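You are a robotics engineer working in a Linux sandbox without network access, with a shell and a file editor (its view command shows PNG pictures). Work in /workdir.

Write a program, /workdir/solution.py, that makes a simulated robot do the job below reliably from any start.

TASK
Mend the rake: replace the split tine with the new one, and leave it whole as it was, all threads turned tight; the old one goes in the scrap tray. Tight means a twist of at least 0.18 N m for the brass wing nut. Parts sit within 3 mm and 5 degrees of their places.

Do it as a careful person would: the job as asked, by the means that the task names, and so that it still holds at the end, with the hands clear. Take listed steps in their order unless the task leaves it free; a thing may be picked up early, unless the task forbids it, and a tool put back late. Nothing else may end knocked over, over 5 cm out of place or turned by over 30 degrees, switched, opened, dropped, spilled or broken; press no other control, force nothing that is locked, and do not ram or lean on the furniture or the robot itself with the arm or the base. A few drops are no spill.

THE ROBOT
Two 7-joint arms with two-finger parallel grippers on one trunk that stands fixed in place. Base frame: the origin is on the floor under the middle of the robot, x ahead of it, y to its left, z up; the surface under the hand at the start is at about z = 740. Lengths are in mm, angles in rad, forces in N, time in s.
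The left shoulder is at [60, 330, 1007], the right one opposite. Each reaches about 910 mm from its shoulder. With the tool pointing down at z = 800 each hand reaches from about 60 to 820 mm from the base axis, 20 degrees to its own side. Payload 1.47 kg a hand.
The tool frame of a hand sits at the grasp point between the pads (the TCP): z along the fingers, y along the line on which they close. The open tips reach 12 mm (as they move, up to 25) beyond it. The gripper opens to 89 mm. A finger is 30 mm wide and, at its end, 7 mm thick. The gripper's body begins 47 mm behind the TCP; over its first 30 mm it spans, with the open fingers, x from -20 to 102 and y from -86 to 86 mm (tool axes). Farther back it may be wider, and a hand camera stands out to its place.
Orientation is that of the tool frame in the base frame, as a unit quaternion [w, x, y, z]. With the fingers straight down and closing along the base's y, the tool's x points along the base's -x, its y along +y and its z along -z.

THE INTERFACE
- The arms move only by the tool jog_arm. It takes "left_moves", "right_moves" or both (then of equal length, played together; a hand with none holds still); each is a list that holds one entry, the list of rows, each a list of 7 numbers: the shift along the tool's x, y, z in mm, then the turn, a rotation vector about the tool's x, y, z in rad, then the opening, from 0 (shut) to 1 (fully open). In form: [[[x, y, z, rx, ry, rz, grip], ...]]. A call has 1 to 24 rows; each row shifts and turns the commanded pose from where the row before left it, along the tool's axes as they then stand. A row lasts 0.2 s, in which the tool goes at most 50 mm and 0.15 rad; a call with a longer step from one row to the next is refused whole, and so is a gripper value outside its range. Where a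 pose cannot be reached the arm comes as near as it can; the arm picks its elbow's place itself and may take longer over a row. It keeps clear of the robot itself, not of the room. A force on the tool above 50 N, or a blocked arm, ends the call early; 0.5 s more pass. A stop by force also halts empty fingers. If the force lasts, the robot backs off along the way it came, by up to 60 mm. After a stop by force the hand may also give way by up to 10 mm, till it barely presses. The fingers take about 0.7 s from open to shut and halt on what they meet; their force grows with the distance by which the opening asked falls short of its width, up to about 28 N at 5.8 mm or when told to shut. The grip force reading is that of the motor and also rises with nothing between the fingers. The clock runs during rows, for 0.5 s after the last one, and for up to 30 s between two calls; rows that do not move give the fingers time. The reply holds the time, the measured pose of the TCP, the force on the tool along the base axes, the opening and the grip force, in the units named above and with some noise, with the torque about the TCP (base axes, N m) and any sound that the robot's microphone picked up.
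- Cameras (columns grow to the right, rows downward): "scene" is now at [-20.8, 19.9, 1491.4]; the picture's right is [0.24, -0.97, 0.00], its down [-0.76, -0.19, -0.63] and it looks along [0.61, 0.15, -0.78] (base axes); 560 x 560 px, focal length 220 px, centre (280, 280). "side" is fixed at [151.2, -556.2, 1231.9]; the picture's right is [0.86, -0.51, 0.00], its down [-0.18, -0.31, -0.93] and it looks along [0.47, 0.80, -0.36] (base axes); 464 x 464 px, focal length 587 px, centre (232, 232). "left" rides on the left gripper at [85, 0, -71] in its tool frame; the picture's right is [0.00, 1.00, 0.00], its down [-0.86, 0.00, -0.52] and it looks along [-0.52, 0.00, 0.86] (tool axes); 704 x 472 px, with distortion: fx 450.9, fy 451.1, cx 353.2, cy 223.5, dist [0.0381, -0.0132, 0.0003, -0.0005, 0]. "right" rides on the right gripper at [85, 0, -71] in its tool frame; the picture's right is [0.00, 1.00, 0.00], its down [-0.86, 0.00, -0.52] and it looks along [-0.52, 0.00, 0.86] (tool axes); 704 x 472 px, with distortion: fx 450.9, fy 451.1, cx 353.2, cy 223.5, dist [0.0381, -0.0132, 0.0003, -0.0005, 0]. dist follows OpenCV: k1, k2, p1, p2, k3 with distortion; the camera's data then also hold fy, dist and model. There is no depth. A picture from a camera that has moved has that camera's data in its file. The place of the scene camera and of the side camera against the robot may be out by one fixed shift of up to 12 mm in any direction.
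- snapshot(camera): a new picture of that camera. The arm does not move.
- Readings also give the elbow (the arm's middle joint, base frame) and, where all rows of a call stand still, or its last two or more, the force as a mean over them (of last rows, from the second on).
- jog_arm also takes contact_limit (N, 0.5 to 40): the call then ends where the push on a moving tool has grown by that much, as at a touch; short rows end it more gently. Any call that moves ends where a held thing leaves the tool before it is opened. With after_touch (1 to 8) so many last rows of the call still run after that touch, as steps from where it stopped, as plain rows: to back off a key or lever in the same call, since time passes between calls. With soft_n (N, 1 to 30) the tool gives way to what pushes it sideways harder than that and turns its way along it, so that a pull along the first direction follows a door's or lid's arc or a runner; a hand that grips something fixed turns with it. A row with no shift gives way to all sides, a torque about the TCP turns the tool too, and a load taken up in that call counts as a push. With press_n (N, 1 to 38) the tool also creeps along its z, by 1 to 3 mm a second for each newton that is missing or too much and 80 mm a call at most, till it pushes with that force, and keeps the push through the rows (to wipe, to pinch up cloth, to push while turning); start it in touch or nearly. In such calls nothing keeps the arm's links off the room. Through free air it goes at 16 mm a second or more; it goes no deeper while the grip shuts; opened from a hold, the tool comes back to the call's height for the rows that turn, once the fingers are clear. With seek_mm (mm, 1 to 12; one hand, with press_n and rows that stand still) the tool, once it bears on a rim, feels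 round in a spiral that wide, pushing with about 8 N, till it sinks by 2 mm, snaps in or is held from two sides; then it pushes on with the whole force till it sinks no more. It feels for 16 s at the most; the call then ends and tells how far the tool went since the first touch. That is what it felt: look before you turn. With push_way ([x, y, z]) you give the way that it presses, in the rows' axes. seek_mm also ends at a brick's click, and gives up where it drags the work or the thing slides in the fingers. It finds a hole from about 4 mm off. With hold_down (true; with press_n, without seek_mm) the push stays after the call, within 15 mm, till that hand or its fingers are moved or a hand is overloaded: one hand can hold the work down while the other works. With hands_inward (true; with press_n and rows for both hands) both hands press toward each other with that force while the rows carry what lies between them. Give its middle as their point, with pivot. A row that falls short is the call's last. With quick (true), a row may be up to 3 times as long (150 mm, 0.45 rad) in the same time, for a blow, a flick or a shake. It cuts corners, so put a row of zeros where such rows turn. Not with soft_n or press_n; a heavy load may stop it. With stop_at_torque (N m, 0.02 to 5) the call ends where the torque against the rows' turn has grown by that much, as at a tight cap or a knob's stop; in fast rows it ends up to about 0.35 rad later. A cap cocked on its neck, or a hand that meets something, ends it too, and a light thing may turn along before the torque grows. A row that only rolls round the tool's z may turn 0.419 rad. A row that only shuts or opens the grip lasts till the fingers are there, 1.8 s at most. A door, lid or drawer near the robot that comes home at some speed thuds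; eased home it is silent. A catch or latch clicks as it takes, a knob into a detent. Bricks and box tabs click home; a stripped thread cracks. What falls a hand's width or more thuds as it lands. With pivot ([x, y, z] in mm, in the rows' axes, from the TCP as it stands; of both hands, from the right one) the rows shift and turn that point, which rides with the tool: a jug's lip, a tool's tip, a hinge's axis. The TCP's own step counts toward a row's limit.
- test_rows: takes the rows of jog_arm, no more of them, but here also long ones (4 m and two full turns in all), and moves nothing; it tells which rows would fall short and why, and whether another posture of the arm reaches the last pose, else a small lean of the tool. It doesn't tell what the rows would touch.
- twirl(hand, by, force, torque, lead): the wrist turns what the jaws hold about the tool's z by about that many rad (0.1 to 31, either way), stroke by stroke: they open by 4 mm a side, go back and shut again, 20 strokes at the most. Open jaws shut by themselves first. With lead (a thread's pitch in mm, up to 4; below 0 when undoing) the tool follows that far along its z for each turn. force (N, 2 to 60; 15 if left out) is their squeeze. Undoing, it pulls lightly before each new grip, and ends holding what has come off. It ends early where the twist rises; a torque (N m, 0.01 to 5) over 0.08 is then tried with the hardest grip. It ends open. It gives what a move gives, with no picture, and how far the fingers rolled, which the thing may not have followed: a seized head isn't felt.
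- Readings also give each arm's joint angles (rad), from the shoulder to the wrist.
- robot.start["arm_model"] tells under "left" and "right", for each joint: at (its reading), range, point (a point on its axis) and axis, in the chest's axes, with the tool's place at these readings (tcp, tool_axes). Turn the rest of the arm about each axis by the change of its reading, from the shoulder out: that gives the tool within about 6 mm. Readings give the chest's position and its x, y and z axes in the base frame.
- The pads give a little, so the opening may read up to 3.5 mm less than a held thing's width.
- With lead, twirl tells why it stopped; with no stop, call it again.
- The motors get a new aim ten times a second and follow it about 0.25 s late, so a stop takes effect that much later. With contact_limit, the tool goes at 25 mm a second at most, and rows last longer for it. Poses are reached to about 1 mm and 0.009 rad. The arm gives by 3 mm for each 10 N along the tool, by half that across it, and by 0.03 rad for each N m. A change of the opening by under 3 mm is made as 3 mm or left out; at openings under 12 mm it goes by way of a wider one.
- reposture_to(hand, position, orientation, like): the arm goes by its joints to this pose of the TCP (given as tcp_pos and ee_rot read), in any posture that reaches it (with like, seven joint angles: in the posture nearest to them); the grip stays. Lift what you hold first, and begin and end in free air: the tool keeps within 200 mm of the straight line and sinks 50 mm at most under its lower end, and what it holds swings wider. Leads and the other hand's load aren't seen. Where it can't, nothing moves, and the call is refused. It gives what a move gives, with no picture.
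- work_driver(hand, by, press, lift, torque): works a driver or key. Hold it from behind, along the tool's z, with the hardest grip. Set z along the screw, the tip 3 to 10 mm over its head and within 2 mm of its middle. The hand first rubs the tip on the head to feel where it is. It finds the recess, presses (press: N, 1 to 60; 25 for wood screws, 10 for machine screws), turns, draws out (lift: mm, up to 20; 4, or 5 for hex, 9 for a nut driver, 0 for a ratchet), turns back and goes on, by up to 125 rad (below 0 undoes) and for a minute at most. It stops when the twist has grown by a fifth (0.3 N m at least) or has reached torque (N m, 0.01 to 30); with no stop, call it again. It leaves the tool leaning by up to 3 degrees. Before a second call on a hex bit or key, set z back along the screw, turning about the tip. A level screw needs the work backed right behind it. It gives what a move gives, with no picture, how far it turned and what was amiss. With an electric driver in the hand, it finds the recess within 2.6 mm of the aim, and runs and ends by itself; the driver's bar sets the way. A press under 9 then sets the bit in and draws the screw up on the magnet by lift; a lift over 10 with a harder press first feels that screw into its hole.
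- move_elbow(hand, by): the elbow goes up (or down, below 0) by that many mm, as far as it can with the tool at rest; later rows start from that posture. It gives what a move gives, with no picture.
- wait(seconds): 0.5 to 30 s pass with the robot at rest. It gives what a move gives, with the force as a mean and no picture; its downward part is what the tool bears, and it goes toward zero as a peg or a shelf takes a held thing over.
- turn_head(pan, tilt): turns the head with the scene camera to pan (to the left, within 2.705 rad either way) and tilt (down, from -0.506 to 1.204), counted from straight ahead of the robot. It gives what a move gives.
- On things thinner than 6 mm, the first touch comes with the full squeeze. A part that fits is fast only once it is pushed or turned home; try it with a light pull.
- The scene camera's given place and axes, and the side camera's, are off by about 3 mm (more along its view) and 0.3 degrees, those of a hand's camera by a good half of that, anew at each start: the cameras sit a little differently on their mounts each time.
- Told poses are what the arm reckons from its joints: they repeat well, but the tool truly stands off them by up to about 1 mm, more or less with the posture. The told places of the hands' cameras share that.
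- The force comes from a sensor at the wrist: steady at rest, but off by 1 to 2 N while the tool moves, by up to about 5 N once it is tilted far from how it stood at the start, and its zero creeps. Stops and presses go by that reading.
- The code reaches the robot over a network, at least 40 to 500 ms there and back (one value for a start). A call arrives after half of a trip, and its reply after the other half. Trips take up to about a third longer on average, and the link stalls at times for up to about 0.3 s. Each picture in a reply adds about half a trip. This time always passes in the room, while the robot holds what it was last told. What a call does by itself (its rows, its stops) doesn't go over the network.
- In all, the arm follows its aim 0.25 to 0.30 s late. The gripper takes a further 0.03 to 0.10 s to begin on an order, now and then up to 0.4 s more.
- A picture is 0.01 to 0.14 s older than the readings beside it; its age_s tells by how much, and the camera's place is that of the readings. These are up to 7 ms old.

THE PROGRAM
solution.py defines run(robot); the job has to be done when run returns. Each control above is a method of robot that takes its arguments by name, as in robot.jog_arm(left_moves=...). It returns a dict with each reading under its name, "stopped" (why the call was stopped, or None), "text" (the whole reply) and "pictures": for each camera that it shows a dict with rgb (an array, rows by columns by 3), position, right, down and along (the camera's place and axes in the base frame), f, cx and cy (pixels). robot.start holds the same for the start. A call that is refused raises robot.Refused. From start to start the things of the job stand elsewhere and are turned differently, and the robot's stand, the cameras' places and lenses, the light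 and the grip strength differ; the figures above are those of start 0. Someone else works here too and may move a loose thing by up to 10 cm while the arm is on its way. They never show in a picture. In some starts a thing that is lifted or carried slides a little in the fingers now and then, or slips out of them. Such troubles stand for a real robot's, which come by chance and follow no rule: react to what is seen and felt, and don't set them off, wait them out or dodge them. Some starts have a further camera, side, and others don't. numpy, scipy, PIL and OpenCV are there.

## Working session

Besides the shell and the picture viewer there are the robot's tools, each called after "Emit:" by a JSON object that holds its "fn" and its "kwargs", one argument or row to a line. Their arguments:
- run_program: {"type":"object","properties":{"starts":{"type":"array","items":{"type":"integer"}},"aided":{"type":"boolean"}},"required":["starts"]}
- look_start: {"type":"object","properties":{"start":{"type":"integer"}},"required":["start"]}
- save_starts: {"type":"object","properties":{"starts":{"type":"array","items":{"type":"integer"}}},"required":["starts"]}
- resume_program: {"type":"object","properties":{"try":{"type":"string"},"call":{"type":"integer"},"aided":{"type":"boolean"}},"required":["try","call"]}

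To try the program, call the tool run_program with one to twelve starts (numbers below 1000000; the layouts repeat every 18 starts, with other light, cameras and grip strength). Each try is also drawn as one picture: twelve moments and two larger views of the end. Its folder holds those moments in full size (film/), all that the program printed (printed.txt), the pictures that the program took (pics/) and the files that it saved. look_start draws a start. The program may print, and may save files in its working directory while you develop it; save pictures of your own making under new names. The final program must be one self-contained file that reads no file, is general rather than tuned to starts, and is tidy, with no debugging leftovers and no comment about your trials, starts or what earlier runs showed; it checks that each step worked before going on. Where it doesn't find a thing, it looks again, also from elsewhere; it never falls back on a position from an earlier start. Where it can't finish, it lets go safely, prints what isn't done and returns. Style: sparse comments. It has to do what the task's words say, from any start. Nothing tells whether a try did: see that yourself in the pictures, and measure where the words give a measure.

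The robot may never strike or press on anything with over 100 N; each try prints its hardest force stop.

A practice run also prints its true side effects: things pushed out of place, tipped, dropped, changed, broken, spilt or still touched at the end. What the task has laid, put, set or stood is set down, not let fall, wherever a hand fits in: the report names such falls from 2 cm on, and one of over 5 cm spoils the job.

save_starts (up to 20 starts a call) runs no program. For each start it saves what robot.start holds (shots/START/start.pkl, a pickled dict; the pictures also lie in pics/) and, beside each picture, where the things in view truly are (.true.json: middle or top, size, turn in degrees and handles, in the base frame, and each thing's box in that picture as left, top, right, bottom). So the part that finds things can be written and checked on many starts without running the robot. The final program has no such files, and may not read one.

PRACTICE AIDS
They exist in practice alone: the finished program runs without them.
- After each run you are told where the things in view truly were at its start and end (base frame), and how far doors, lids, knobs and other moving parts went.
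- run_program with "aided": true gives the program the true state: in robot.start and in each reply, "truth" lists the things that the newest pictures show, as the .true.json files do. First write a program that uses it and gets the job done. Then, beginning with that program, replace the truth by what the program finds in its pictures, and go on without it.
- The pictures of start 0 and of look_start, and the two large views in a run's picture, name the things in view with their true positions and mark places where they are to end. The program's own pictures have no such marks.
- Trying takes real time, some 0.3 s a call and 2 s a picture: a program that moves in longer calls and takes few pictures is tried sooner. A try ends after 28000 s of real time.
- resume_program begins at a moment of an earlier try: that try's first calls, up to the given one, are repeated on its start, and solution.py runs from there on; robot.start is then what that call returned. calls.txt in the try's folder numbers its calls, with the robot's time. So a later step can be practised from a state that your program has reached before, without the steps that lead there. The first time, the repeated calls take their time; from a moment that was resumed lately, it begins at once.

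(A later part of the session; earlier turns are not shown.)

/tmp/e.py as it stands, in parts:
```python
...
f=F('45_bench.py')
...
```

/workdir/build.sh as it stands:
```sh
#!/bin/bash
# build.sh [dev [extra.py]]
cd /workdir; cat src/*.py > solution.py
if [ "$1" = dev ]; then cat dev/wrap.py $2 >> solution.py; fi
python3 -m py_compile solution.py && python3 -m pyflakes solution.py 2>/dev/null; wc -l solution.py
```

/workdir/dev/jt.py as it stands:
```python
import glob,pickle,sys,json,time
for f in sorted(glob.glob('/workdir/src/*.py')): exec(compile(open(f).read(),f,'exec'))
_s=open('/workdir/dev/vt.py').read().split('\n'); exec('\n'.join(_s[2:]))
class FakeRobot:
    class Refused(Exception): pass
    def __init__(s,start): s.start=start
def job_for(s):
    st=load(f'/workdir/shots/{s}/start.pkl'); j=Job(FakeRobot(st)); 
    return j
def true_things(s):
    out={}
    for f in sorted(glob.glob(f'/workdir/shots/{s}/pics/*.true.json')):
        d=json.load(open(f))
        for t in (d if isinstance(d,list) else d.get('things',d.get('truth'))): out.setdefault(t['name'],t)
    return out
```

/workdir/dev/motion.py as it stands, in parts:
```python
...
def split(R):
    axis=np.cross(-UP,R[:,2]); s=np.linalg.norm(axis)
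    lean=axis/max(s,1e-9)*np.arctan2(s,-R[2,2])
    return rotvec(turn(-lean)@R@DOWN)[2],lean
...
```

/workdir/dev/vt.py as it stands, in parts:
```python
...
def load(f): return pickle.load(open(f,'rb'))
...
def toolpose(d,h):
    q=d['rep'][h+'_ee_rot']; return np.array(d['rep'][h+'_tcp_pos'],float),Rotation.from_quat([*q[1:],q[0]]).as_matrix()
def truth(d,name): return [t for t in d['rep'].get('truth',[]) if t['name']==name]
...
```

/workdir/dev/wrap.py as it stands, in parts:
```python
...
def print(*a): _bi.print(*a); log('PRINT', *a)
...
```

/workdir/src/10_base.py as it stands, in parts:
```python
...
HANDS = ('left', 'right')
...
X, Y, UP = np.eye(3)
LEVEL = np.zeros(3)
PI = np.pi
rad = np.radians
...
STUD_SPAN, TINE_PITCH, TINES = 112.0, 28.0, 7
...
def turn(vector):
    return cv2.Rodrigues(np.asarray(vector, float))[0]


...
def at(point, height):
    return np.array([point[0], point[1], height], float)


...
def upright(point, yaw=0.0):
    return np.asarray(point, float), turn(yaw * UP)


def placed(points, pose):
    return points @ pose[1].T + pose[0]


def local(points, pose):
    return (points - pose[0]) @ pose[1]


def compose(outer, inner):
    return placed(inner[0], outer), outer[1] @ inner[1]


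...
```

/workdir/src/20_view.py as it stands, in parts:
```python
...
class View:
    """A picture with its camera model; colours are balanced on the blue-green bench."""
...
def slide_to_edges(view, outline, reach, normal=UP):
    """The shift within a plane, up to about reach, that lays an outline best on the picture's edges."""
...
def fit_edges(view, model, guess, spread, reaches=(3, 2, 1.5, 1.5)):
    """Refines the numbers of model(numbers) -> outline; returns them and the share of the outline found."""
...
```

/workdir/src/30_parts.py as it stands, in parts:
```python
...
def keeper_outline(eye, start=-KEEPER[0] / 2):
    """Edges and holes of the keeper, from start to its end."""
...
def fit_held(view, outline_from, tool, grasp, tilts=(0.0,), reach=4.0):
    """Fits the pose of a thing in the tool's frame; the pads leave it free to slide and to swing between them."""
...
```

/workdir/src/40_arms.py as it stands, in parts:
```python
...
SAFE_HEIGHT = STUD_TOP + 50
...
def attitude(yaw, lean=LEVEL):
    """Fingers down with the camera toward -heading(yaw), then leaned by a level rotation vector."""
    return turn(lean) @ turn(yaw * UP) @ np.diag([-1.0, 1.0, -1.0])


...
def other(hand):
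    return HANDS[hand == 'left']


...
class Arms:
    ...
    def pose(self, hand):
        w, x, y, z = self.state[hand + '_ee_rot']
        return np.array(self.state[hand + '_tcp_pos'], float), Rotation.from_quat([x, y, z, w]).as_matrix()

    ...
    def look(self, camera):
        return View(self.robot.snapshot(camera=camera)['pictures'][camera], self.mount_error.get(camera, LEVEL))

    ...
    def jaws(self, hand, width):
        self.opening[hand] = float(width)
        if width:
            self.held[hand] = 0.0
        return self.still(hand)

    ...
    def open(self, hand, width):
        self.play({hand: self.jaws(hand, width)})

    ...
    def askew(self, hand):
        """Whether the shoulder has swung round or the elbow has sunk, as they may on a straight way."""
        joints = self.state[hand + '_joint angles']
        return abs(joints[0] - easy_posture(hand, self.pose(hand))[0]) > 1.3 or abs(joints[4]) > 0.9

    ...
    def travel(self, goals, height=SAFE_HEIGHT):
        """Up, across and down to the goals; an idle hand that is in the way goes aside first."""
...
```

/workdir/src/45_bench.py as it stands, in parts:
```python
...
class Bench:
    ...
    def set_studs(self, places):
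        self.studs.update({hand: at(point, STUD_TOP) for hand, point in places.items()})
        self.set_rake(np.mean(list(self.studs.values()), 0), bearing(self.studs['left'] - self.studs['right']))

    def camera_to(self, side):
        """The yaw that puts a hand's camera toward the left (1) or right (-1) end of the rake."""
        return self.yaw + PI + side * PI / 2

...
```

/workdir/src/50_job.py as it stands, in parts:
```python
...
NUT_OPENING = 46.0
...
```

View /tmp/m.png

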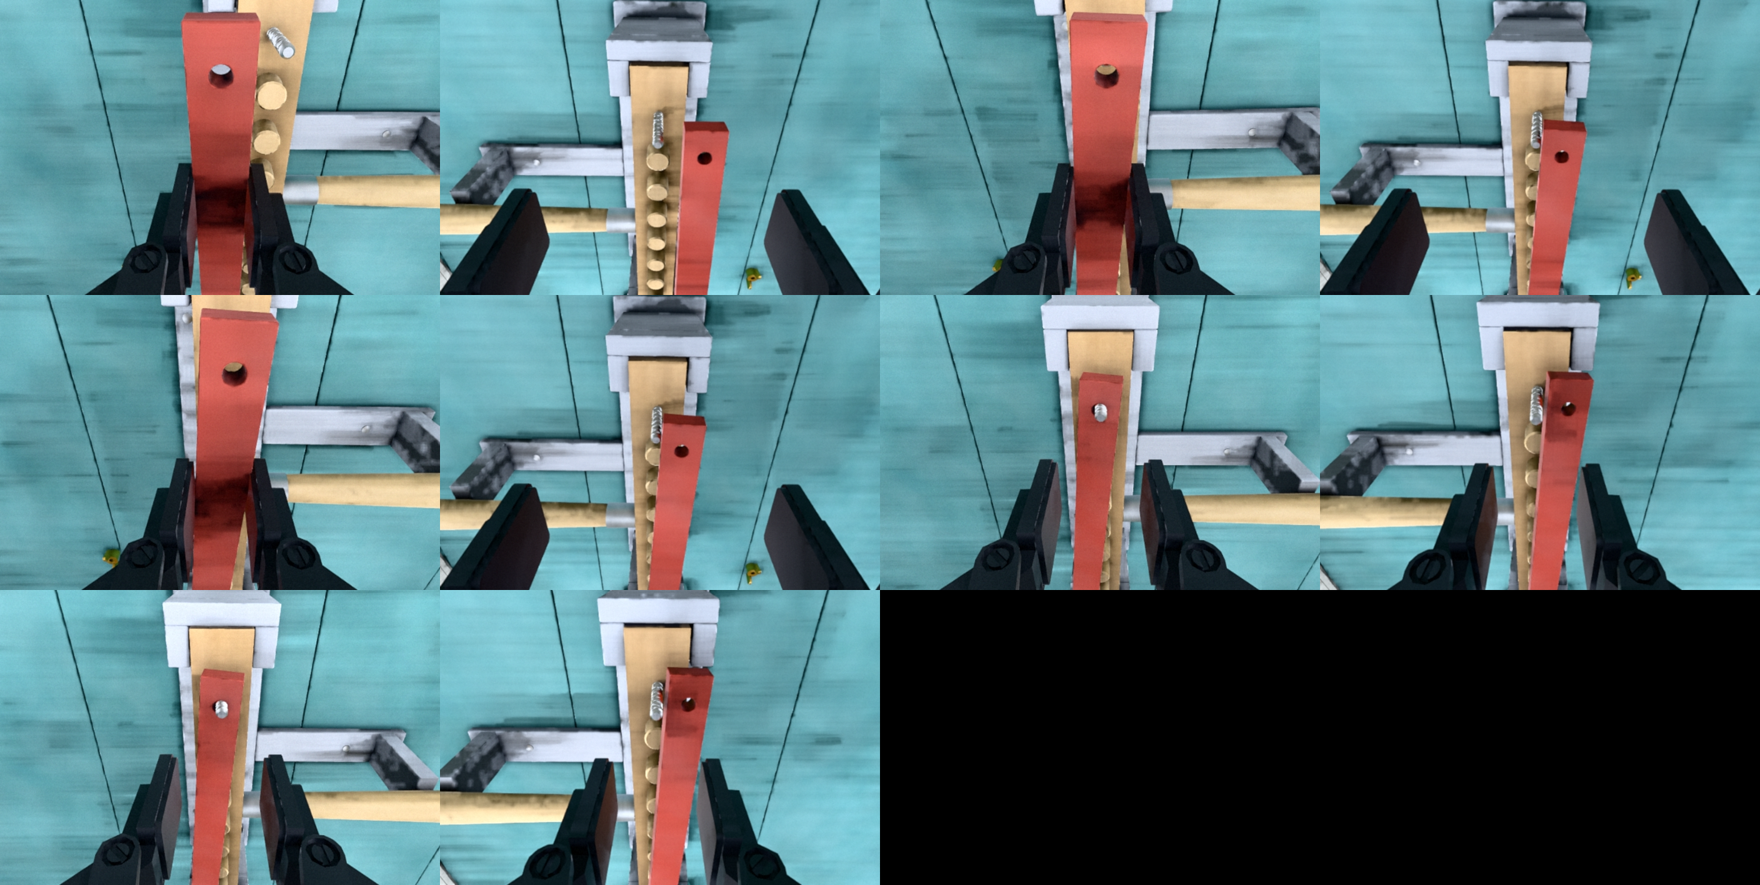

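```bash
cd /workdir && cat > /tmp/k2.py <<'E'
exec(open('/workdir/dev/jt.py').read())
def fit2(view, outline_from, tool, grasp, tilts=(0.0,), reach=4.0, hinge=None, sp=0.04, pen=0.4):
    hinge = grasp[0] if hinge is None else hinge
    def pose_of(numbers):
        swing = turn(numbers[3] * Y) @ turn(numbers[4] * UP) @ turn(numbers[5] * X)
        return hinge + numbers[:3] + swing @ (grasp[0] - hinge), swing @ grasp[1]
    def model(numbers):
        return placed(placed(outline, pose_of(numbers)), tool)
    fits = []
    for tilt in tilts:
        guess = np.array([0, 0, 0, tilt, 0, 0.0])
        outline = outline_from(local(local(view.eye, tool), pose_of(guess)))
        shift = slide_to_edges(view, model(guess), reach, tool[1][:, 2]) @ tool[1]
        for start in (guess, guess + [*shift, 0, 0, 0]):
            numbers, found = fit_edges(view, model, start, [1.5, 0.5, 0.7, sp, 0.02, 0.005], (6, 4, 3, 2, 1.5, 1.5))
            fits.append((found - pen * abs(numbers[3]), pose_of(numbers), found))
    return max(fits, key=lambda fit: fit[0])[1:]
if __name__=='__main__':
  for run in sorted(glob.glob('runs/*/')):
    fs=sorted(glob.glob(run+'*align_keeper*.pkl'))
    for a,b in zip(fs[::2],fs[1::2]):
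        D={'left':load(a),'right':load(b)}
        hand='left' if D['left']['rake'][0][1]>=0 else 'right'; w=other(hand)
        d=D[hand]; tool=toolpose(d,hand)
        if abs(tool[0][0]-d['rake'][0][0])<15: continue
        V={h:View(D[h]['pic'],D[h]['err']) for h in HANDS}
        g=np.array([-55,0,14.]),np.diag([1.0,-1,-1])
        t=truth(d,'keeper strip'); out=f"{a[5:22]} {hand[0]} true {[(x['tilt'],x['foot_top_z']) for x in t]}"
        def ends(p,sg=1):
            P=compose(tool,p); n,f=placed(sg*STUD_SPAN*X,P),placed(-sg*STUD_SPAN*X,P)
            return f"{np.degrees(np.arcsin((n[2]-f[2])/224)):5.1f} lo {placed([-sg*128,0,-12],P)[2]:.0f}"
        o,fo=fit_held(V[hand],lambda e:keeper_outline(e,0),tool,g,rad([0,-3,3,-6,6,-10,10]),8)
        n,fn=fit2(V[hand],lambda e:keeper_outline(e,0),tool,g,rad(np.arange(-15,16,3)),8,np.array([0,0,19.]))
        far,ff=fit2(V[w],lambda e:keeper_outline(e,50),tool,compose(n,upright(LEVEL,PI)),rad([0,-3,3]),5,np.array([0,0,19.]))
        print(out,'| old',ends(o),f'{fo:.2f} | new',ends(n),f'{fn:.2f} | far',ends(far,-1),f'{ff:.2f}')
E
python3 /tmp/k2.py
```

```text
008_start200/132_ r true [] | old   0.7 lo 896 0.72 | new   0.7 lo 896 0.73 | far   0.4 lo 897 0.97
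008_start206/138_ r true [] | old   0.1 lo 898 0.68 | new   0.3 lo 897 0.68 | far   0.3 lo 897 0.69
008_start210/136_ r true [] | old  -0.1 lo 898 0.59 | new  -0.0 lo 898 0.62 | far   0.5 lo 896 0.90
012_start301/118_ r true [] | old   0.5 lo 896 0.75 | new  -0.4 lo 899 0.70 | far   0.1 lo 897 0.91
012_start305/117_ r true [] | old   0.4 lo 898 0.66 | new   0.3 lo 898 0.61 | far   0.9 lo 896 0.96
012_start312/128_ l true [] | old  -0.3 lo 899 0.75 | new  -0.5 lo 900 0.76 | far   0.1 lo 898 0.98
012_start319/118_ r true [] | old  -0.1 lo 899 0.72 | new  -0.4 lo 900 0.74 | far   0.8 lo 896 0.95
012_start327/117_ r true [] | old  -0.4 lo 899 0.68 | new  -0.8 lo 900 0.66 | far  -0.3 lo 898 0.91
012_start334/118_ r true [] | old   0.6 lo 897 0.72 | new  -0.1 lo 899 0.71 | far   0.8 lo 896 0.98
012_start340/118_ l true [] | old   0.4 lo 897 0.71 | new   0.3 lo 897 0.71 | far   0.1 lo 898 0.88
012_start347/119_ l true [] | old  -0.1 lo 898 0.74 | new  -0.3 lo 899 0.78 | far   0.2 lo 897 0.87
015_start403/347_ r true [(180, [897.0, 911.0])] | old   0.4 lo 897 0.73 | new   0.7 lo 896 0.68 | far   0.6 lo 896 0.91
015_start410/331_ r true [(179, [897.0, 911.0])] | old   1.1 lo 896 0.61 | new   1.7 lo 893 0.63 | far   0.5 lo 896 0.90
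018_start404/351_ r true [(179, [898.0, 910.0])] | old   0.4 lo 896 0.67 | new   0.1 lo 898 0.64 | far   0.7 lo 896 0.81
018_start409/499_ r true [(179, [897.0, 910.0])] | old   0.4 lo 897 0.71 | new  -0.2 lo 899 0.70 | far   0.4 lo 897 0.95
021_start420/389_ l true [(179, [896.0, 911.0])] | old   0.4 lo 897 0.77 | new   0.0 lo 898 0.75 | far   0.6 lo 896 0.90
021_start429/270_ l true [(0, [898.0, 911.0])] | old   0.1 lo 898 0.73 | new   0.0 lo 898 0.74 | far   0.2 lo 898 0.98
021_start431/273_ r true [(180, [898.0, 910.0])] | old   0.3 lo 898 0.75 | new   0.2 lo 898 0.72 | far   0.5 lo 897 0.89
024_start504/151_ l true [(5, [882.0, 914.0])] | old   2.5 lo 891 0.79 | new   4.2 lo 884 0.79 | far   5.4 lo 880 0.87
024_start504/166_ l true [(9, [868.0, 918.0])] | old   2.6 lo 894 0.56 | new   7.5 lo 872 0.76 | far   8.4 lo 870 0.82
024_start504/184_ l true [(12, [855.0, 918.0])] | old   3.0 lo 893 0.55 | new   8.7 lo 867 0.60 | far  12.4 lo 856 0.84
024_start504/202_ l true [(11, [856.0, 917.0])] | old   5.5 lo 889 0.54 | new   8.7 lo 867 0.68 | far  12.5 lo 856 0.85
024_start504/264_ l true [(0, [897.0, 911.0])] | old   0.7 lo 897 0.73 | new   0.8 lo 896 0.68 | far   0.7 lo 896 0.97
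024_start508/129_ l true [(0, [897.0, 910.0])] | old  -0.2 lo 899 0.80 | new  -0.2 lo 899 0.80 | far  -0.2 lo 899 0.91
```

```bash
cd /workdir && grep -h -B1 "swing" runs/*/log.txt | grep -c swing; grep -A1 "swing" runs/*/log.txt | grep ">>" | cut -c1-220 | sed 's/^[^>]*>>//' | sed 's/[0-9.]\+/N/g' | sort | uniq -c | sort -rn | head; grep -h "sight_nuts.travel.swing" runs/*/log.txt | wc -l;  grep -B3 "sight_nuts.travel.swing" runs/012*/log.txt runs/024*/log.txt | cut -c6-190 | tail -40
```

```text
765
30
024_start504/log.txt-       see_head -> [ 571.06 -169.75  848.  ]
024_start504/log.txt-STEP choose_spots after call 20 t 28.3 studs {left: [570.25 193.15 886.  ], right: [570.91 -31.89 886.  ]} err {left: [-0.33  1.38 -2.87], right: [ 0.08  2.35 -0.62
024_start504/log.txt-STEP remove_nuts after call 20 t 28.3 studs {left: [570.25 193.15 886.  ], right: [570.91 -31.89 886.  ]} err {left: [-0.33  1.38 -2.87], right: [ 0.08  2.35 -0.62]
024_start504/log.txt:21 sight_nuts.travel.swing t=32.5 r p=[571.5, -31.8, 935.8] y=270.1 l=[-0.2 -0. ] F=[0.5, -0.6, 0.0] T=0.0 w=88.8 j=[0.5, 0.4, -0.0]
024_start504/log.txt:22 sight_nuts.travel.swing t=34.0 l p=[570.2, 192.7, 935.6] y=270.1 l=[ 0.1 -0.1] F=[0.2, 0.0, 0.5] T=-0.02 w=88.8 j=[0.3, 0.2, 0.0]

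024_start508/log.txt-       see_head -> [ 571.06 -170.76  848.  ]
024_start508/log.txt-STEP choose_spots after call 20 t 28.8 studs {left: [570.2  191.52 886.  ], right: [571.34 -32.52 886.  ]} err {left: [ 0.01  1.65 -3.38], right: [ 1.64 -0.17  1.53
024_start508/log.txt-STEP remove_nuts after call 20 t 28.8 studs {left: [570.2  191.52 886.  ], right: [571.34 -32.52 886.  ]} err {left: [ 0.01  1.65 -3.38], right: [ 1.64 -0.17  1.53]
024_start508/log.txt:21 sight_nuts.travel.swing t=32.8 r p=[571.1, -32.1, 935.7] y=270.3 l=[-0.2 -0. ] F=[-0.1, 0.0, 0.0] T=0.0 w=88.4 j=[0.5, 0.4, -0.0]
024_start508/log.txt:22 sight_nuts.travel.swing t=34.2 l p=[570.1, 190.9, 935.4] y=270.3 l=[0.2 0.2] F=[-0.3, 0.1, 0.0] T=0.0 w=88.8 j=[0.3, 0.2, 0.0]
```

```bash
cd /workdir && cat > /tmp/x2.py <<'E'
def _main(job):
    arms = job.arms
    job.set_studs({'left': np.array([570.5, 192.5, 0]), 'right': np.array([570.9, -32, 0])})
    for h in HANDS:
        arms.jaws(h, NUT_OPENING)
        print(h, arms.pose(h)[0], arms.state[h + '_joint angles'], arms.state[h + '_elbow'], 'askew', arms.askew(h))
    try:
        arms.travel({h: (at(job.studs[h], SAFE_HEIGHT), attitude(job.camera_to(1))) for h in HANDS})
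    except Again as e:
        print('AGAIN', e, arms.state['text'])
    for h in HANDS:
        print(h, arms.pose(h)[0], arms.state[h + '_joint angles'])
    arms.look('left')
E
./build.sh dev /tmp/x2.py
```

```text
1902 solution.py
```

Emit:
{"fn": "resume_program", "kwargs": {
  "try": "023_start504",
  "call": 190,
  "aided": true
}}

```text
start 504: the program ran to its end; ended at 369 s after 2 calls; force stops 1, the hardest at 69 N; side effects: rake nut is still touched; picture: runs/025_start504/film.png
truly, at the start (base frame, mm): tine middle [570.0, 164.0, 812.0], turned -90.0 degrees; tine middle [570.0, 136.0, 812.0], turned -90.0 degrees; tine middle [570.0, 108.0, 812.0], turned -90.0 degrees; tine middle [570.0, 80.0, 812.0], turned -90.0 degrees; tine middle [570.0, -170.0, 798.0], turned -90.0 degrees; tine middle [570.0, 24.0, 812.0], turned -90.0 degrees; tine middle [570.0, -4.0, 812.0], turned -90.0 degrees; keeper strip middle [570.0, 80.0, 868.0], turned -90.0 degrees; brass wing nut middle [570.0, 192.0, 884.0], turned -90.0 degrees; brass wing nut middle [570.0, -32.0, 884.0], turned -90.0 degrees; split tine middle [570.0, 52.0, 812.0], turned -90.0 degrees; rake scrap top [664.0, 287.0, 744.0], turned -64.0 degrees; olive rake middle [684.0, 80.0, 853.0], turned -90.0 degrees
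truly, at the end (base frame, mm): tine middle [572.0, 163.0, 814.0], turned -90.0 degrees; tine middle [572.0, 135.0, 814.0], turned -90.0 degrees; tine middle [572.0, 107.0, 814.0], turned -90.0 degrees; tine middle [572.0, 79.0, 814.0], turned -90.0 degrees; tine middle [573.0, 51.0, 814.0], turned -90.0 degrees; tine middle [572.0, 23.0, 814.0], turned -90.0 degrees; tine middle [572.0, -5.0, 814.0], turned -90.0 degrees; keeper strip middle [566.0, 80.0, 870.0], turned -90.0 degrees; brass wing nut middle [564.0, 191.0, 892.0], turned 29.0 degrees; brass wing nut middle [564.0, -33.0, 892.0], turned 89.0 degrees; split tine middle [663.0, 292.0, 750.0], turned 7.0 degrees; rake scrap top [664.0, 287.0, 744.0], turned -64.0 degrees; olive rake middle [681.0, 79.0, 868.0], turned -90.0 degrees; scrap tray middle [664.0, 287.0, 752.0], turned -64.0 degrees
left [570.6 194.2 936.1] [-0.874, 0.888, 1.541, 1.792, -0.901, 1.407, -0.71] [246.9, 472.0, 1191.0] askew True
right [571.6 -29.7 935.2] [0.995, 0.511, -0.595, 1.532, 0.297, 1.192, 1.911] [184.0, -194.1, 1241.1] askew False
AGAIN a move was cut short time: 368.8
left_tcp_pos: [539.8, 166.1, 921.8]
left_ee_rot: [0.044, 0.876, -0.477, -0.058]
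left_contact_force: [1.3, -0.5, 3.6]
left_torque: [0.09, -0.13, -0.04]
left_grip_width: 54.0
left_grip_force: 1.0
left_joint angles: [-0.712, 0.606, 1.243, 1.796, -0.501, 1.297, -0.316]
left_elbow: [229.1, 410.3, 1238.0]
right_tcp_pos: [572.5, -31.0, 935.7]
right_ee_rot: [0.001, 0.709, -0.705, 0.001]
right_contact_force: [0.8, -0.3, 0.4]
right_torque: [0.02, 0.09, 0.02]
right_grip_width: 45.6
right_grip_force: 0.0
right_joint angles: [0.995, 0.511, -0.597, 1.534, 0.297, 1.19, 1.911]
right_elbow: [183.0, -194.0, 1241.0]
chest position: [-0.1, 0.2, 1006.9]
chest axes: [[1.0, 0.0001, -0.0001], [-0.0001, 1.0, -0.0002], [0.0001, 0.0002, 1.0]]
head pan, tilt: [0.099, 0.846]
stops so far: 1, the hardest at 69 N
stopped (left hand): the force on the tool passed its limit at 69 N (the readings are from after the stop); the commanded pose is now the measured one
left [539.8 166.1 921.8] [-0.712, 0.606, 1.243, 1.796, -0.501, 1.297, -0.316]
right [572.5 -31.  935.7] [0.995, 0.511, -0.597, 1.534, 0.297, 1.19, 1.911]
time 368.8 calls 2
```

```bash
cd /workdir && cat dev/ed.py && cat > /tmp/k3.py <<'E'
exec(open('/tmp/k2.py').read().split("if __name__")[0])
def swung(pose, hinge, rotation): return hinge + rotation @ (pose[0] - hinge), rotation @ pose[1]
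pads=19*UP
for run in sorted(glob.glob('runs/*/')):
    fs=sorted(glob.glob(run+'*align_keeper*.pkl'))
    for a,b in zip(fs[::2],fs[1::2]):
        D={'left':load(a),'right':load(b)}
        hand='left' if D['left']['rake'][0][1]>=0 else 'right'; w=other(hand)
        d=D[hand]; tool=toolpose(d,hand)
        V={h:View(D[h]['pic'],D[h]['err']) for h in HANDS}
        g=np.array([-55,0,14.]),np.diag([1.0,-1,-1])
        t=truth(d,'keeper strip'); out=f"{a[5:22]} {hand[0]} {[(x['tilt'],x['foot_top_z'][0]) for x in t]}"
        def ends(p,sg=1):
            P=compose(tool,p); n,f=placed(sg*STUD_SPAN*X,P),placed(-sg*STUD_SPAN*X,P)
            return f"{np.degrees(np.arcsin((n[2]-f[2])/224)):5.1f} lo {placed([-sg*128,0,-12],P)[2]:.0f}"
        hole=lambda p: placed(STUD_SPAN*X,compose(tool,p))
        t0=time.time()
        o,fo=fit_held(V[hand],lambda e:keeper_outline(e,0),tool,g,rad([0,-3,3,-6,6,-10,10]),8)
        of,fof=fit_held(V[w],lambda e:keeper_outline(e,50),tool,compose(o,upright(LEVEL,PI)),reach=5)
        t1=time.time()
        far,ff=fit2(V[w],lambda e:keeper_outline(e,50),tool,compose(g,upright(LEVEL,PI)),rad(np.arange(-15,16,3)),8,pads)
        sag=(placed(STUD_SPAN*X,far)-placed(-STUD_SPAN*X,g))[2]/(STUD_SPAN+55)
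        n,fn=fit2(V[hand],lambda e:keeper_outline(e,0),tool,swung(g,pads,turn(sag*Y)),(0,),8,pads)
        print(out,'| old',ends(o),f'{fo:.2f} {fof:.2f}| far',ends(far,-1),f'{ff:.2f} | new',ends(n),f'{fn:.2f}','dnear',(hole(n)-hole(o)).round(1),'dfar',(hole(far)-hole(of)).round(1),f'{t1-t0:.1f} {time.time()-t1:.1f}')
E
python3 /tmp/k3.py | cut -c1-190
```

```text
class F:
    def __init__(s,p): s.p='/workdir/src/'+p; s.s=open(s.p).read()
    def rep(s,a,b):
        assert s.s.count(a)==1,(a,s.s.count(a)); s.s=s.s.replace(a,b)
    def sub(s,a,b,new):
        i=s.s.index(a); j=s.s.index(b,i); s.s=s.s[:i]+new+s.s[j:]
    def save(s): open(s.p,'w').write(s.s)
008_start200/132_ r [] | old   0.7 lo 896 0.72 0.94| far   0.2 lo 897 0.95 | new   0.7 lo 896 0.72 dnear [-0.   0.  -0.2] dfar [0.1 0.5 0.7] 0.4 0.4
008_start200/139_ r [] | old   0.4 lo 891 0.71 0.99| far  -0.0 lo 892 0.96 | new   0.4 lo 891 0.73 dnear [ 0.   0.  -0.2] dfar [-0.   0.2  0.3] 0.4 0.4
008_start200/146_ r [] | old  -0.1 lo 893 0.74 0.97| far  -0.4 lo 893 0.97 | new  -0.4 lo 893 0.70 dnear [ 0.   0.  -0.5] dfar [-0.   0.1  0.2] 0.4 0.4
008_start200/153_ r [] | old   0.7 lo 890 0.63 0.99| far   0.3 lo 891 1.00 | new   0.7 lo 890 0.66 dnear [ 0.   0.  -0.3] dfar [ 0.  -0.2 -0.2] 0.4 0.4
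008_start200/160_ r [] | old   0.6 lo 889 0.71 1.00| far   0.1 lo 890 0.99 | new   0.7 lo 889 0.67 dnear [ 0.   0.1 -0.3] dfar [-0.   0.2  0.4] 0.4 0.4
008_start206/138_ r [] | old   0.1 lo 898 0.68 0.77| far  -0.1 lo 898 0.77 | new   0.2 lo 897 0.70 dnear [-0.   0.  -0.1] dfar [0.2 0.4 0.8] 0.4 0.4
008_start206/145_ r [] | old  -0.4 lo 894 0.70 0.82| far  -1.2 lo 896 0.73 | new  -1.0 lo 895 0.71 dnear [ 0.1 -0.  -0.8] dfar [-0.1  2.3  3. ] 0.4 0.4
008_start206/152_ r [] | old  -0.5 lo 895 0.67 0.63| far  -0.1 lo 894 0.68 | new  -0.6 lo 896 0.69 dnear [-0.  0.  0.] dfar [ 0.4 -2.9 -4.2] 0.4 0.4
008_start210/136_ r [] | old  -0.1 lo 898 0.59 0.92| far   0.5 lo 896 0.91 | new  -0.3 lo 899 0.61 dnear [ 0. -0.  0.] dfar [0.  0.1 0.1] 0.4 0.4
008_start210/143_ r [] | old   0.4 lo 892 0.60 0.96| far   0.8 lo 891 0.96 | new   0.0 lo 894 0.67 dnear [ 0.  -0.1  0.2] dfar [-0.   0.2  0.2] 0.4 0.4
008_start210/150_ r [] | old   0.1 lo 892 0.64 0.95| far   0.3 lo 891 0.96 | new  -0.2 lo 893 0.62 dnear [-0.  -0.1 -0.1] dfar [-0.   0.   0.1] 0.4 0.4
008_start210/157_ r [] | old   0.2 lo 892 0.59 0.94| far   0.7 lo 891 0.94 | new   0.1 lo 893 0.61 dnear [ 0.1 -0.1  0.4] dfar [-0.  -0.2 -0.3] 0.4 0.4
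008_start210/164_ r [] | old   0.7 lo 890 0.60 0.99| far   0.8 lo 889 0.99 | new   0.0 lo 892 0.60 dnear [-0.2 -0.  -1. ] dfar [0.  0.1 0.2] 0.4 0.4
012_start301/118_ r [] | old   0.5 lo 896 0.75 0.81| far   0.0 lo 897 0.85 | new  -0.4 lo 899 0.68 dnear [-0.1 -0.2 -0.9] dfar [0.2 0.6 0.9] 0.4 0.4
012_start301/121_ r [] | old  -0.6 lo 895 0.65 0.96| far  -0.3 lo 893 0.94 | new  -0.8 lo 895 0.63 dnear [ 0.  0. -0.] dfar [-0.   0.2  0.3] 0.4 0.4
012_start305/117_ r [] | old   0.4 lo 898 0.66 0.98| far   1.0 lo 896 0.96 | new   0.3 lo 898 0.62 dnear [-0.   0.  -0.3] dfar [-0.  -0.1 -0.1] 0.4 0.4
012_start305/120_ r [] | old  -0.1 lo 894 0.64 0.99| far  -0.1 lo 893 0.97 | new  -0.3 lo 894 0.64 dnear [-0.1  0.1 -0.5] dfar [0.  0.2 0.3] 0.4 0.4
012_start305/123_ r [] | old  -0.1 lo 894 0.65 0.97| far  -0.1 lo 893 0.97 | new  -0.1 lo 893 0.66 dnear [-0.1  0.  -0.3] dfar [0.  0.3 0.5] 0.4 0.4
012_start312/128_ l [] | old  -0.3 lo 899 0.75 0.98| far  -0.1 lo 898 0.95 | new  -0.5 lo 900 0.74 dnear [-0.  0. -0.] dfar [0. 0. 0.] 0.4 0.4
012_start312/131_ l [] | old   0.1 lo 892 0.81 0.95| far   0.0 lo 893 0.90 | new   0.2 lo 892 0.82 dnear [ 0. -0.  0.] dfar [ 0.  -0.2  0.4] 0.4 0.3
012_start312/134_ l [] | old   0.2 lo 892 0.83 1.00| far   0.3 lo 892 1.00 | new   0.3 lo 892 0.77 dnear [-0.  0. -0.] dfar [-0.  -0.1  0.1] 0.4 0.3
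012_start319/118_ r [] | old  -0.1 lo 899 0.72 0.94| far   0.2 lo 898 0.99 | new  -0.1 lo 899 0.71 dnear [-0.   0.  -0.1] dfar [ 0.  -0.1 -0.1] 0.4 0.4
012_start319/121_ r [] | old  -0.1 lo 893 0.84 1.00| far   0.2 lo 893 0.99 | new  -0.0 lo 893 0.83 dnear [ 0.  -0.   0.1] dfar [0.  0.6 0.8] 0.4 0.3
012_start319/124_ r [] | old   0.1 lo 893 0.80 0.94| far   0.5 lo 891 0.94 | new   0.2 lo 892 0.80 dnear [-0. -0.  0.] dfar [0.  0.  0.1] 0.4 0.3
012_start327/117_ r [] | old  -0.4 lo 899 0.68 0.95| far   0.1 lo 897 0.94 | new  -0.7 lo 900 0.64 dnear [-0.   0.  -0.4] dfar [-0.1 -0.3 -0.4] 0.4 0.4
012_start327/120_ r [] | old   0.4 lo 892 0.70 0.97| far   0.3 lo 892 0.96 | new   0.5 lo 892 0.68 dnear [ 0.  -0.   0.1] dfar [0.  0.1 0.2] 0.4 0.3
012_start334/118_ r [] | old   0.6 lo 897 0.72 0.98| far   0.4 lo 897 0.96 | new   0.6 lo 897 0.67 dnear [-0.   0.  -0.2] dfar [0.  0.2 0.3] 0.4 0.4
012_start334/121_ r [] | old   0.2 lo 892 0.79 0.97| far   0.1 lo 892 0.90 | new   0.5 lo 890 0.75 dnear [-0.1  0.1 -0.1] dfar [-0.   0.   0.1] 0.4 0.3
012_start334/124_ r [] | old   0.3 lo 892 0.76 1.00| far  -0.0 lo 892 1.00 | new   0.4 lo 891 0.75 dnear [-0.1  0.1 -0.4] dfar [-0.   0.3  0.4] 0.4 0.3
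012_start334/127_ r [] | old   0.0 lo 893 0.79 0.97| far  -0.1 lo 893 0.96 | new   0.2 lo 892 0.75 dnear [-0.   0.  -0.1] dfar [-0.   0.   0.1] 0.3 0.3
012_start340/118_ l [] | old   0.4 lo 897 0.71 0.87| far   0.1 lo 897 0.87 | new   0.5 lo 896 0.72 dnear [-0. -0.  0.] dfar [-0.1  0.1 -0.1] 0.4 0.4
012_start340/121_ l [] | old  -0.1 lo 894 0.70 0.90| far  -0.2 lo 894 0.94 | new   0.1 lo 893 0.73 dnear [ 0. -0. -0.] dfar [-0.   0.1 -0.1] 0.4 0.3
012_start340/124_ l [] | old  -0.2 lo 894 0.69 0.85| far  -0.4 lo 894 0.85 | new  -0.2 lo 894 0.67 dnear [0.  0.  0.1] dfar [ 0.1 -0.2  0.4] 0.4 0.3
012_start340/127_ l [] | old  -0.3 lo 894 0.69 0.87| far   0.0 lo 893 0.90 | new  -0.3 lo 894 0.65 dnear [ 0.  0. -0.] dfar [-0.   0.1 -0.1] 0.4 0.3
012_start347/119_ l [] | old  -0.1 lo 898 0.74 0.92| far   0.4 lo 897 0.88 | new  -0.3 lo 899 0.75 dnear [-0.  -0.  -0.1] dfar [ 0. -0. -0.] 0.4 0.3
012_start347/122_ l [] | old  -0.4 lo 894 0.81 0.87| far   0.6 lo 891 0.90 | new  -0.6 lo 895 0.80 dnear [0.  0.  0.1] dfar [ 0.1  0.6 -1.1] 0.4 0.3
012_start347/125_ l [] | old   0.3 lo 892 0.83 0.78| far   1.4 lo 889 0.72 | new   0.2 lo 892 0.82 dnear [-0.   0.   0.1] dfar [ 0.   0.  -0.1] 0.4 0.4
012_start347/128_ l [] | old   0.1 lo 893 0.82 0.81| far   1.3 lo 890 0.83 | new   0.0 lo 894 0.82 dnear [0.  0.  0.1] dfar [-0.   0.2 -0.4] 0.4 0.4
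015_start403/347_ r [(180, 897.0)] | old   0.4 lo 897 0.73 0.92| far   0.5 lo 896 0.90 | new   0.6 lo 896 0.68 dnear [ 0.  0. -0.] dfar [0.  0.  0.1] 0.5 0.4
015_start403/350_ r [(180, 893.0)] | old  -0.2 lo 893 0.76 0.92| far   0.3 lo 891 0.86 | new  -0.2 lo 893 0.76 dnear [-0.  0. -0.] dfar [ 0.  -0.1 -0.1] 0.4 0.4
015_start403/353_ r [(180, 893.0)] | old  -0.2 lo 894 0.76 1.00| far   0.2 lo 893 1.00 | new  -0.3 lo 894 0.75 dnear [-0.  0. -0.] dfar [0.  0.1 0.1] 0.4 0.4
015_start410/331_ r [(179, 897.0)] | old   1.1 lo 896 0.61 0.90| far   0.4 lo 897 0.90 | new   1.2 lo 895 0.61 dnear [-0.   0.2 -0.4] dfar [0.  0.1 0.1] 0.4 0.4
015_start410/334_ r [(179, 891.0)] | old  -0.2 lo 893 0.71 0.96| far  -0.3 lo 893 0.96 | new  -0.4 lo 894 0.63 dnear [ 0.  -0.4 -0.2] dfar [-0.   0.1  0.1] 0.4 0.4
015_start410/337_ r [(179, 892.0)] | old  -0.4 lo 894 0.69 0.76| far  -0.6 lo 894 0.73 | new  -0.6 lo 895 0.63 dnear [ 0.1  0.  -0.4] dfar [-0.   0.1  0.2] 0.4 0.4
018_start404/351_ r [(179, 898.0)] | old   0.4 lo 896 0.67 0.80| far   0.3 lo 896 0.81 | new   0.0 lo 898 0.62 dnear [-0.  -0.1 -0.3] dfar [0.2 0.6 0.8] 0.4 0.4
018_start404/354_ r [(179, 891.0)] | old  -0.6 lo 895 0.70 0.90| far  -0.7 lo 895 0.88 | new   0.1 lo 892 0.66 dnear [-0.  -0.1  0.2] dfar [-0.   0.3  0.5] 0.4 0.4
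018_start404/357_ r [(179, 891.0)] | old  -0.9 lo 895 0.69 0.91| far  -0.7 lo 894 0.91 | new  -1.0 lo 896 0.65 dnear [ 0.  -0.  -0.1] dfar [ 0.  -0.1 -0.1] 0.4 0.4
018_start404/360_ r [(179, 893.0)] | old  -3.1 lo 901 0.60 0.60| far  -0.2 lo 893 0.90 | new  -0.7 lo 896 0.58 dnear [-0.8 -1.9  4.7] dfar [ 0.3 -3.7 -4.9] 0.4 0.4
018_start409/499_ r [(179, 897.0)] | old   0.4 lo 897 0.71 0.98| far   0.2 lo 897 0.95 | new   0.1 lo 898 0.70 dnear [-0.   0.1 -0.4] dfar [ 0. -0.  0.] 0.4 0.4
018_start409/502_ r [(179, 891.0)] | old  -0.8 lo 896 0.72 0.92| far  -0.4 lo 894 0.86 | new  -0.9 lo 896 0.70 dnear [-0.   0.  -0.1] dfar [0.  0.2 0.3] 0.4 0.4
018_start409/505_ r [(179, 893.0)] | old  -0.1 lo 894 0.76 0.86| far   0.3 lo 893 0.82 | new  -0.2 lo 894 0.75 dnear [-0. -0. -0.] dfar [ 0. -0. -0.] 0.4 0.4
018_start409/508_ r [(179, 892.0)] | old  -0.2 lo 894 0.70 0.91| far   0.0 lo 893 0.92 | new  -0.3 lo 894 0.70 dnear [-0. -0. -0.] dfar [0.  0.2 0.2] 0.4 0.3
021_start420/389_ l [(179, 896.0)] | old   0.4 lo 897 0.77 0.89| far   0.5 lo 896 0.90 | new   0.4 lo 897 0.73 dnear [-0.  0.  0.] dfar [ 0.1 -0.   0. ] 0.4 0.5
021_start420/392_ l [(180, 893.0)] | old   0.1 lo 893 0.76 0.88| far   0.4 lo 892 0.86 | new   0.2 lo 892 0.74 dnear [ 0. -0. -0.] dfar [ 0.1 -0.   0. ] 0.4 0.4
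021_start429/270_ l [(0, 898.0)] | old   0.1 lo 898 0.73 0.97| far   0.2 lo 897 0.98 | new   0.1 lo 898 0.75 dnear [-0.  0.  0.] dfar [ 0.  0. -0.] 0.4 0.4
021_start429/273_ l [(0, 892.0)] | old   0.2 lo 892 0.75 0.88| far   0.1 lo 892 0.88 | new   0.3 lo 892 0.70 dnear [-0. -0.  0.] dfar [-0.  -0.1  0.1] 0.4 0.4
021_start431/273_ r [(180, 898.0)] | old   0.3 lo 898 0.75 0.89| far   0.4 lo 897 0.90 | new   0.4 lo 897 0.66 dnear [-0.   0.  -0.1] dfar [-0.1 -0.1 -0.1] 0.4 0.4
021_start431/276_ r [(179, 892.0)] | old  -0.4 lo 894 0.75 0.88| far  -0.3 lo 893 0.87 | new  -0.3 lo 894 0.74 dnear [-0.  0. -0.] dfar [-0.  -0.1 -0.1] 0.4 0.4
021_start431/279_ r [(180, 893.0)] | old   0.3 lo 893 0.75 0.88| far   0.3 lo 892 0.85 | new   0.1 lo 893 0.74 dnear [ 0.  -0.  -0.1] dfar [-0.  -0.1 -0.2] 0.4 0.4
024_start504/151_ l [(5, 882.0)] | old   2.5 lo 891 0.79 0.59| far   5.4 lo 880 0.88 | new   4.2 lo 884 0.81 dnear [-0.1 -0.3 -0.6] dfar [-0.7  1.8 -3.7] 0.4 0.4
024_start504/154_ l [(2, 882.0)] | old   0.1 lo 891 0.52 0.32| far   3.1 lo 879 0.64 | new   3.6 lo 877 0.62 dnear [-0.3 -0.5  0.7] dfar [ -1.7   6.6 -11.9] 0.4 0.3
024_start504/157_ l [(3, 882.0)] | old   0.1 lo 893 0.47 0.20| far   6.4 lo 871 0.37 | new   6.1 lo 871 0.36 dnear [-0.3  1.1  2.8] dfar [-15.4  -7.4 -21.9] 0.4 0.3
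024_start504/166_ l [(9, 868.0)] | old   2.6 lo 894 0.56 0.40| far   9.0 lo 868 0.79 | new   7.4 lo 873 0.77 dnear [-0.1 -0.8 -1.1] dfar [ -3.7   6.5 -22.9] 0.4 0.4
024_start504/169_ l [(5, 869.0)] | old  -0.5 lo 893 0.41 0.36| far   6.3 lo 866 0.59 | new   5.7 lo 868 0.42 dnear [-0.3  0.4  1. ] dfar [-15.1   5.3 -24.9] 0.4 0.4
024_start504/172_ l [(6, 869.0)] | old  -9.7 lo 916 0.39 0.23| far   0.6 lo 886 0.40 | new  -1.1 lo 892 0.34 dnear [-1.7  6.  11.7] dfar [-11.8   3.4 -26.6] 0.4 0.4
024_start504/175_ l [(6, 869.0)] | old  -8.1 lo 912 0.42 0.20| far   6.3 lo 868 0.40 | new   6.6 lo 867 0.28 dnear [-1.3  8.4 16.4] dfar [-13.1   5.9 -39.9] 0.4 0.4
024_start504/184_ l [(12, 855.0)] | old   3.0 lo 893 0.55 0.31| far  11.3 lo 859 0.66 | new   9.7 lo 863 0.60 dnear [-0.2 -1.2 -2.1] dfar [ -4.3  -1.8 -32.1] 0.4 0.4
024_start504/187_ l [(9, 857.0)] | old  -8.4 lo 912 0.33 0.19| far   9.5 lo 857 0.66 | new   8.6 lo 859 0.49 dnear [-1.4 10.  17.7] dfar [ -8.8   5.9 -49.5] 0.4 0.3
024_start504/190_ l [(9, 857.0)] | old  -6.5 lo 908 0.32 0.27| far   3.4 lo 877 0.36 | new   2.7 lo 879 0.28 dnear [-6.4  9.7  9.7] dfar [-12.    0.8 -28.8] 0.3 0.3
024_start504/193_ l [(9, 857.0)] | old  -0.2 lo 894 0.40 0.24| far   3.4 lo 877 0.38 | new   2.1 lo 882 0.20 dnear [ 1.1 -1.8 -2.7] dfar [-10.9   7.3 -16.8] 0.3 0.3
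024_start504/202_ l [(11, 856.0)] | old   5.5 lo 889 0.54 0.32| far  11.6 lo 859 0.61 | new   9.0 lo 866 0.70 dnear [-1.1 -2.7 -8.5] dfar [ -4.   -3.7 -28.7] 0.3 0.4
024_start504/205_ l [(8, 857.0)] | old   0.6 lo 891 0.45 0.40| far   8.9 lo 859 0.57 | new   8.7 lo 859 0.30 dnear [0.3 1.4 1.5] dfar [-14.9  -2.2 -29.4] 0.4 0.3
024_start504/208_ l [(8, 857.0)] | old  -5.0 lo 904 0.26 0.18| far   0.5 lo 886 0.36 | new   0.1 lo 887 0.26 dnear [-5.5  8.1  3.8] dfar [ -5.8  -0.6 -17.5] 0.3 0.3
024_start504/211_ l [(8, 857.0)] | old  -3.8 lo 902 0.40 0.23| far   0.1 lo 888 0.40 | new  -2.2 lo 895 0.28 dnear [ 0.3 -0.7 -0.3] dfar [-13.2 -10.3 -13.3] 0.3 0.3
024_start504/264_ l [(0, 897.0)] | old   0.7 lo 897 0.73 0.90| far   0.5 lo 896 0.89 | new   0.9 lo 895 0.66 dnear [-0.1 -0.1 -0.6] dfar [-0.  -0.1  0.2] 0.4 0.3
024_start504/267_ l [(0, 892.0)] | old   0.5 lo 891 0.70 0.87| far   0.1 lo 892 0.88 | new   0.8 lo 890 0.71 dnear [ 0.  -0.1 -0.2] dfar [-0.  -0.4  0.6] 0.4 0.3
024_start504/270_ l [(1, 892.0)] | old   0.1 lo 893 0.78 0.79| far  -0.5 lo 894 0.83 | new   0.4 lo 891 0.73 dnear [-0.  -0.1 -0.2] dfar [-0.  -0.2  0.4] 0.4 0.3
024_start504/273_ l [(1, 892.0)] | old  -0.1 lo 893 0.72 0.92| far  -0.4 lo 893 0.92 | new   0.5 lo 891 0.68 dnear [ 0.  -0.1 -0.1] dfar [-0.  -0.1  0.1] 0.4 0.3
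024_start508/129_ l [(0, 897.0)] | old  -0.2 lo 899 0.80 0.89| far  -0.3 lo 898 0.89 | new  -0.3 lo 899 0.77 dnear [-0.   0.1  0.1] dfar [ 0.  0. -0.] 0.4 0.4
024_start508/132_ l [(0, 892.0)] | old   0.1 lo 893 0.70 0.78| far  -0.1 lo 893 0.82 | new   0.1 lo 893 0.69 dnear [-0.  0. -0.] dfar [ 0.  0. -0.] 0.4 0.3
```

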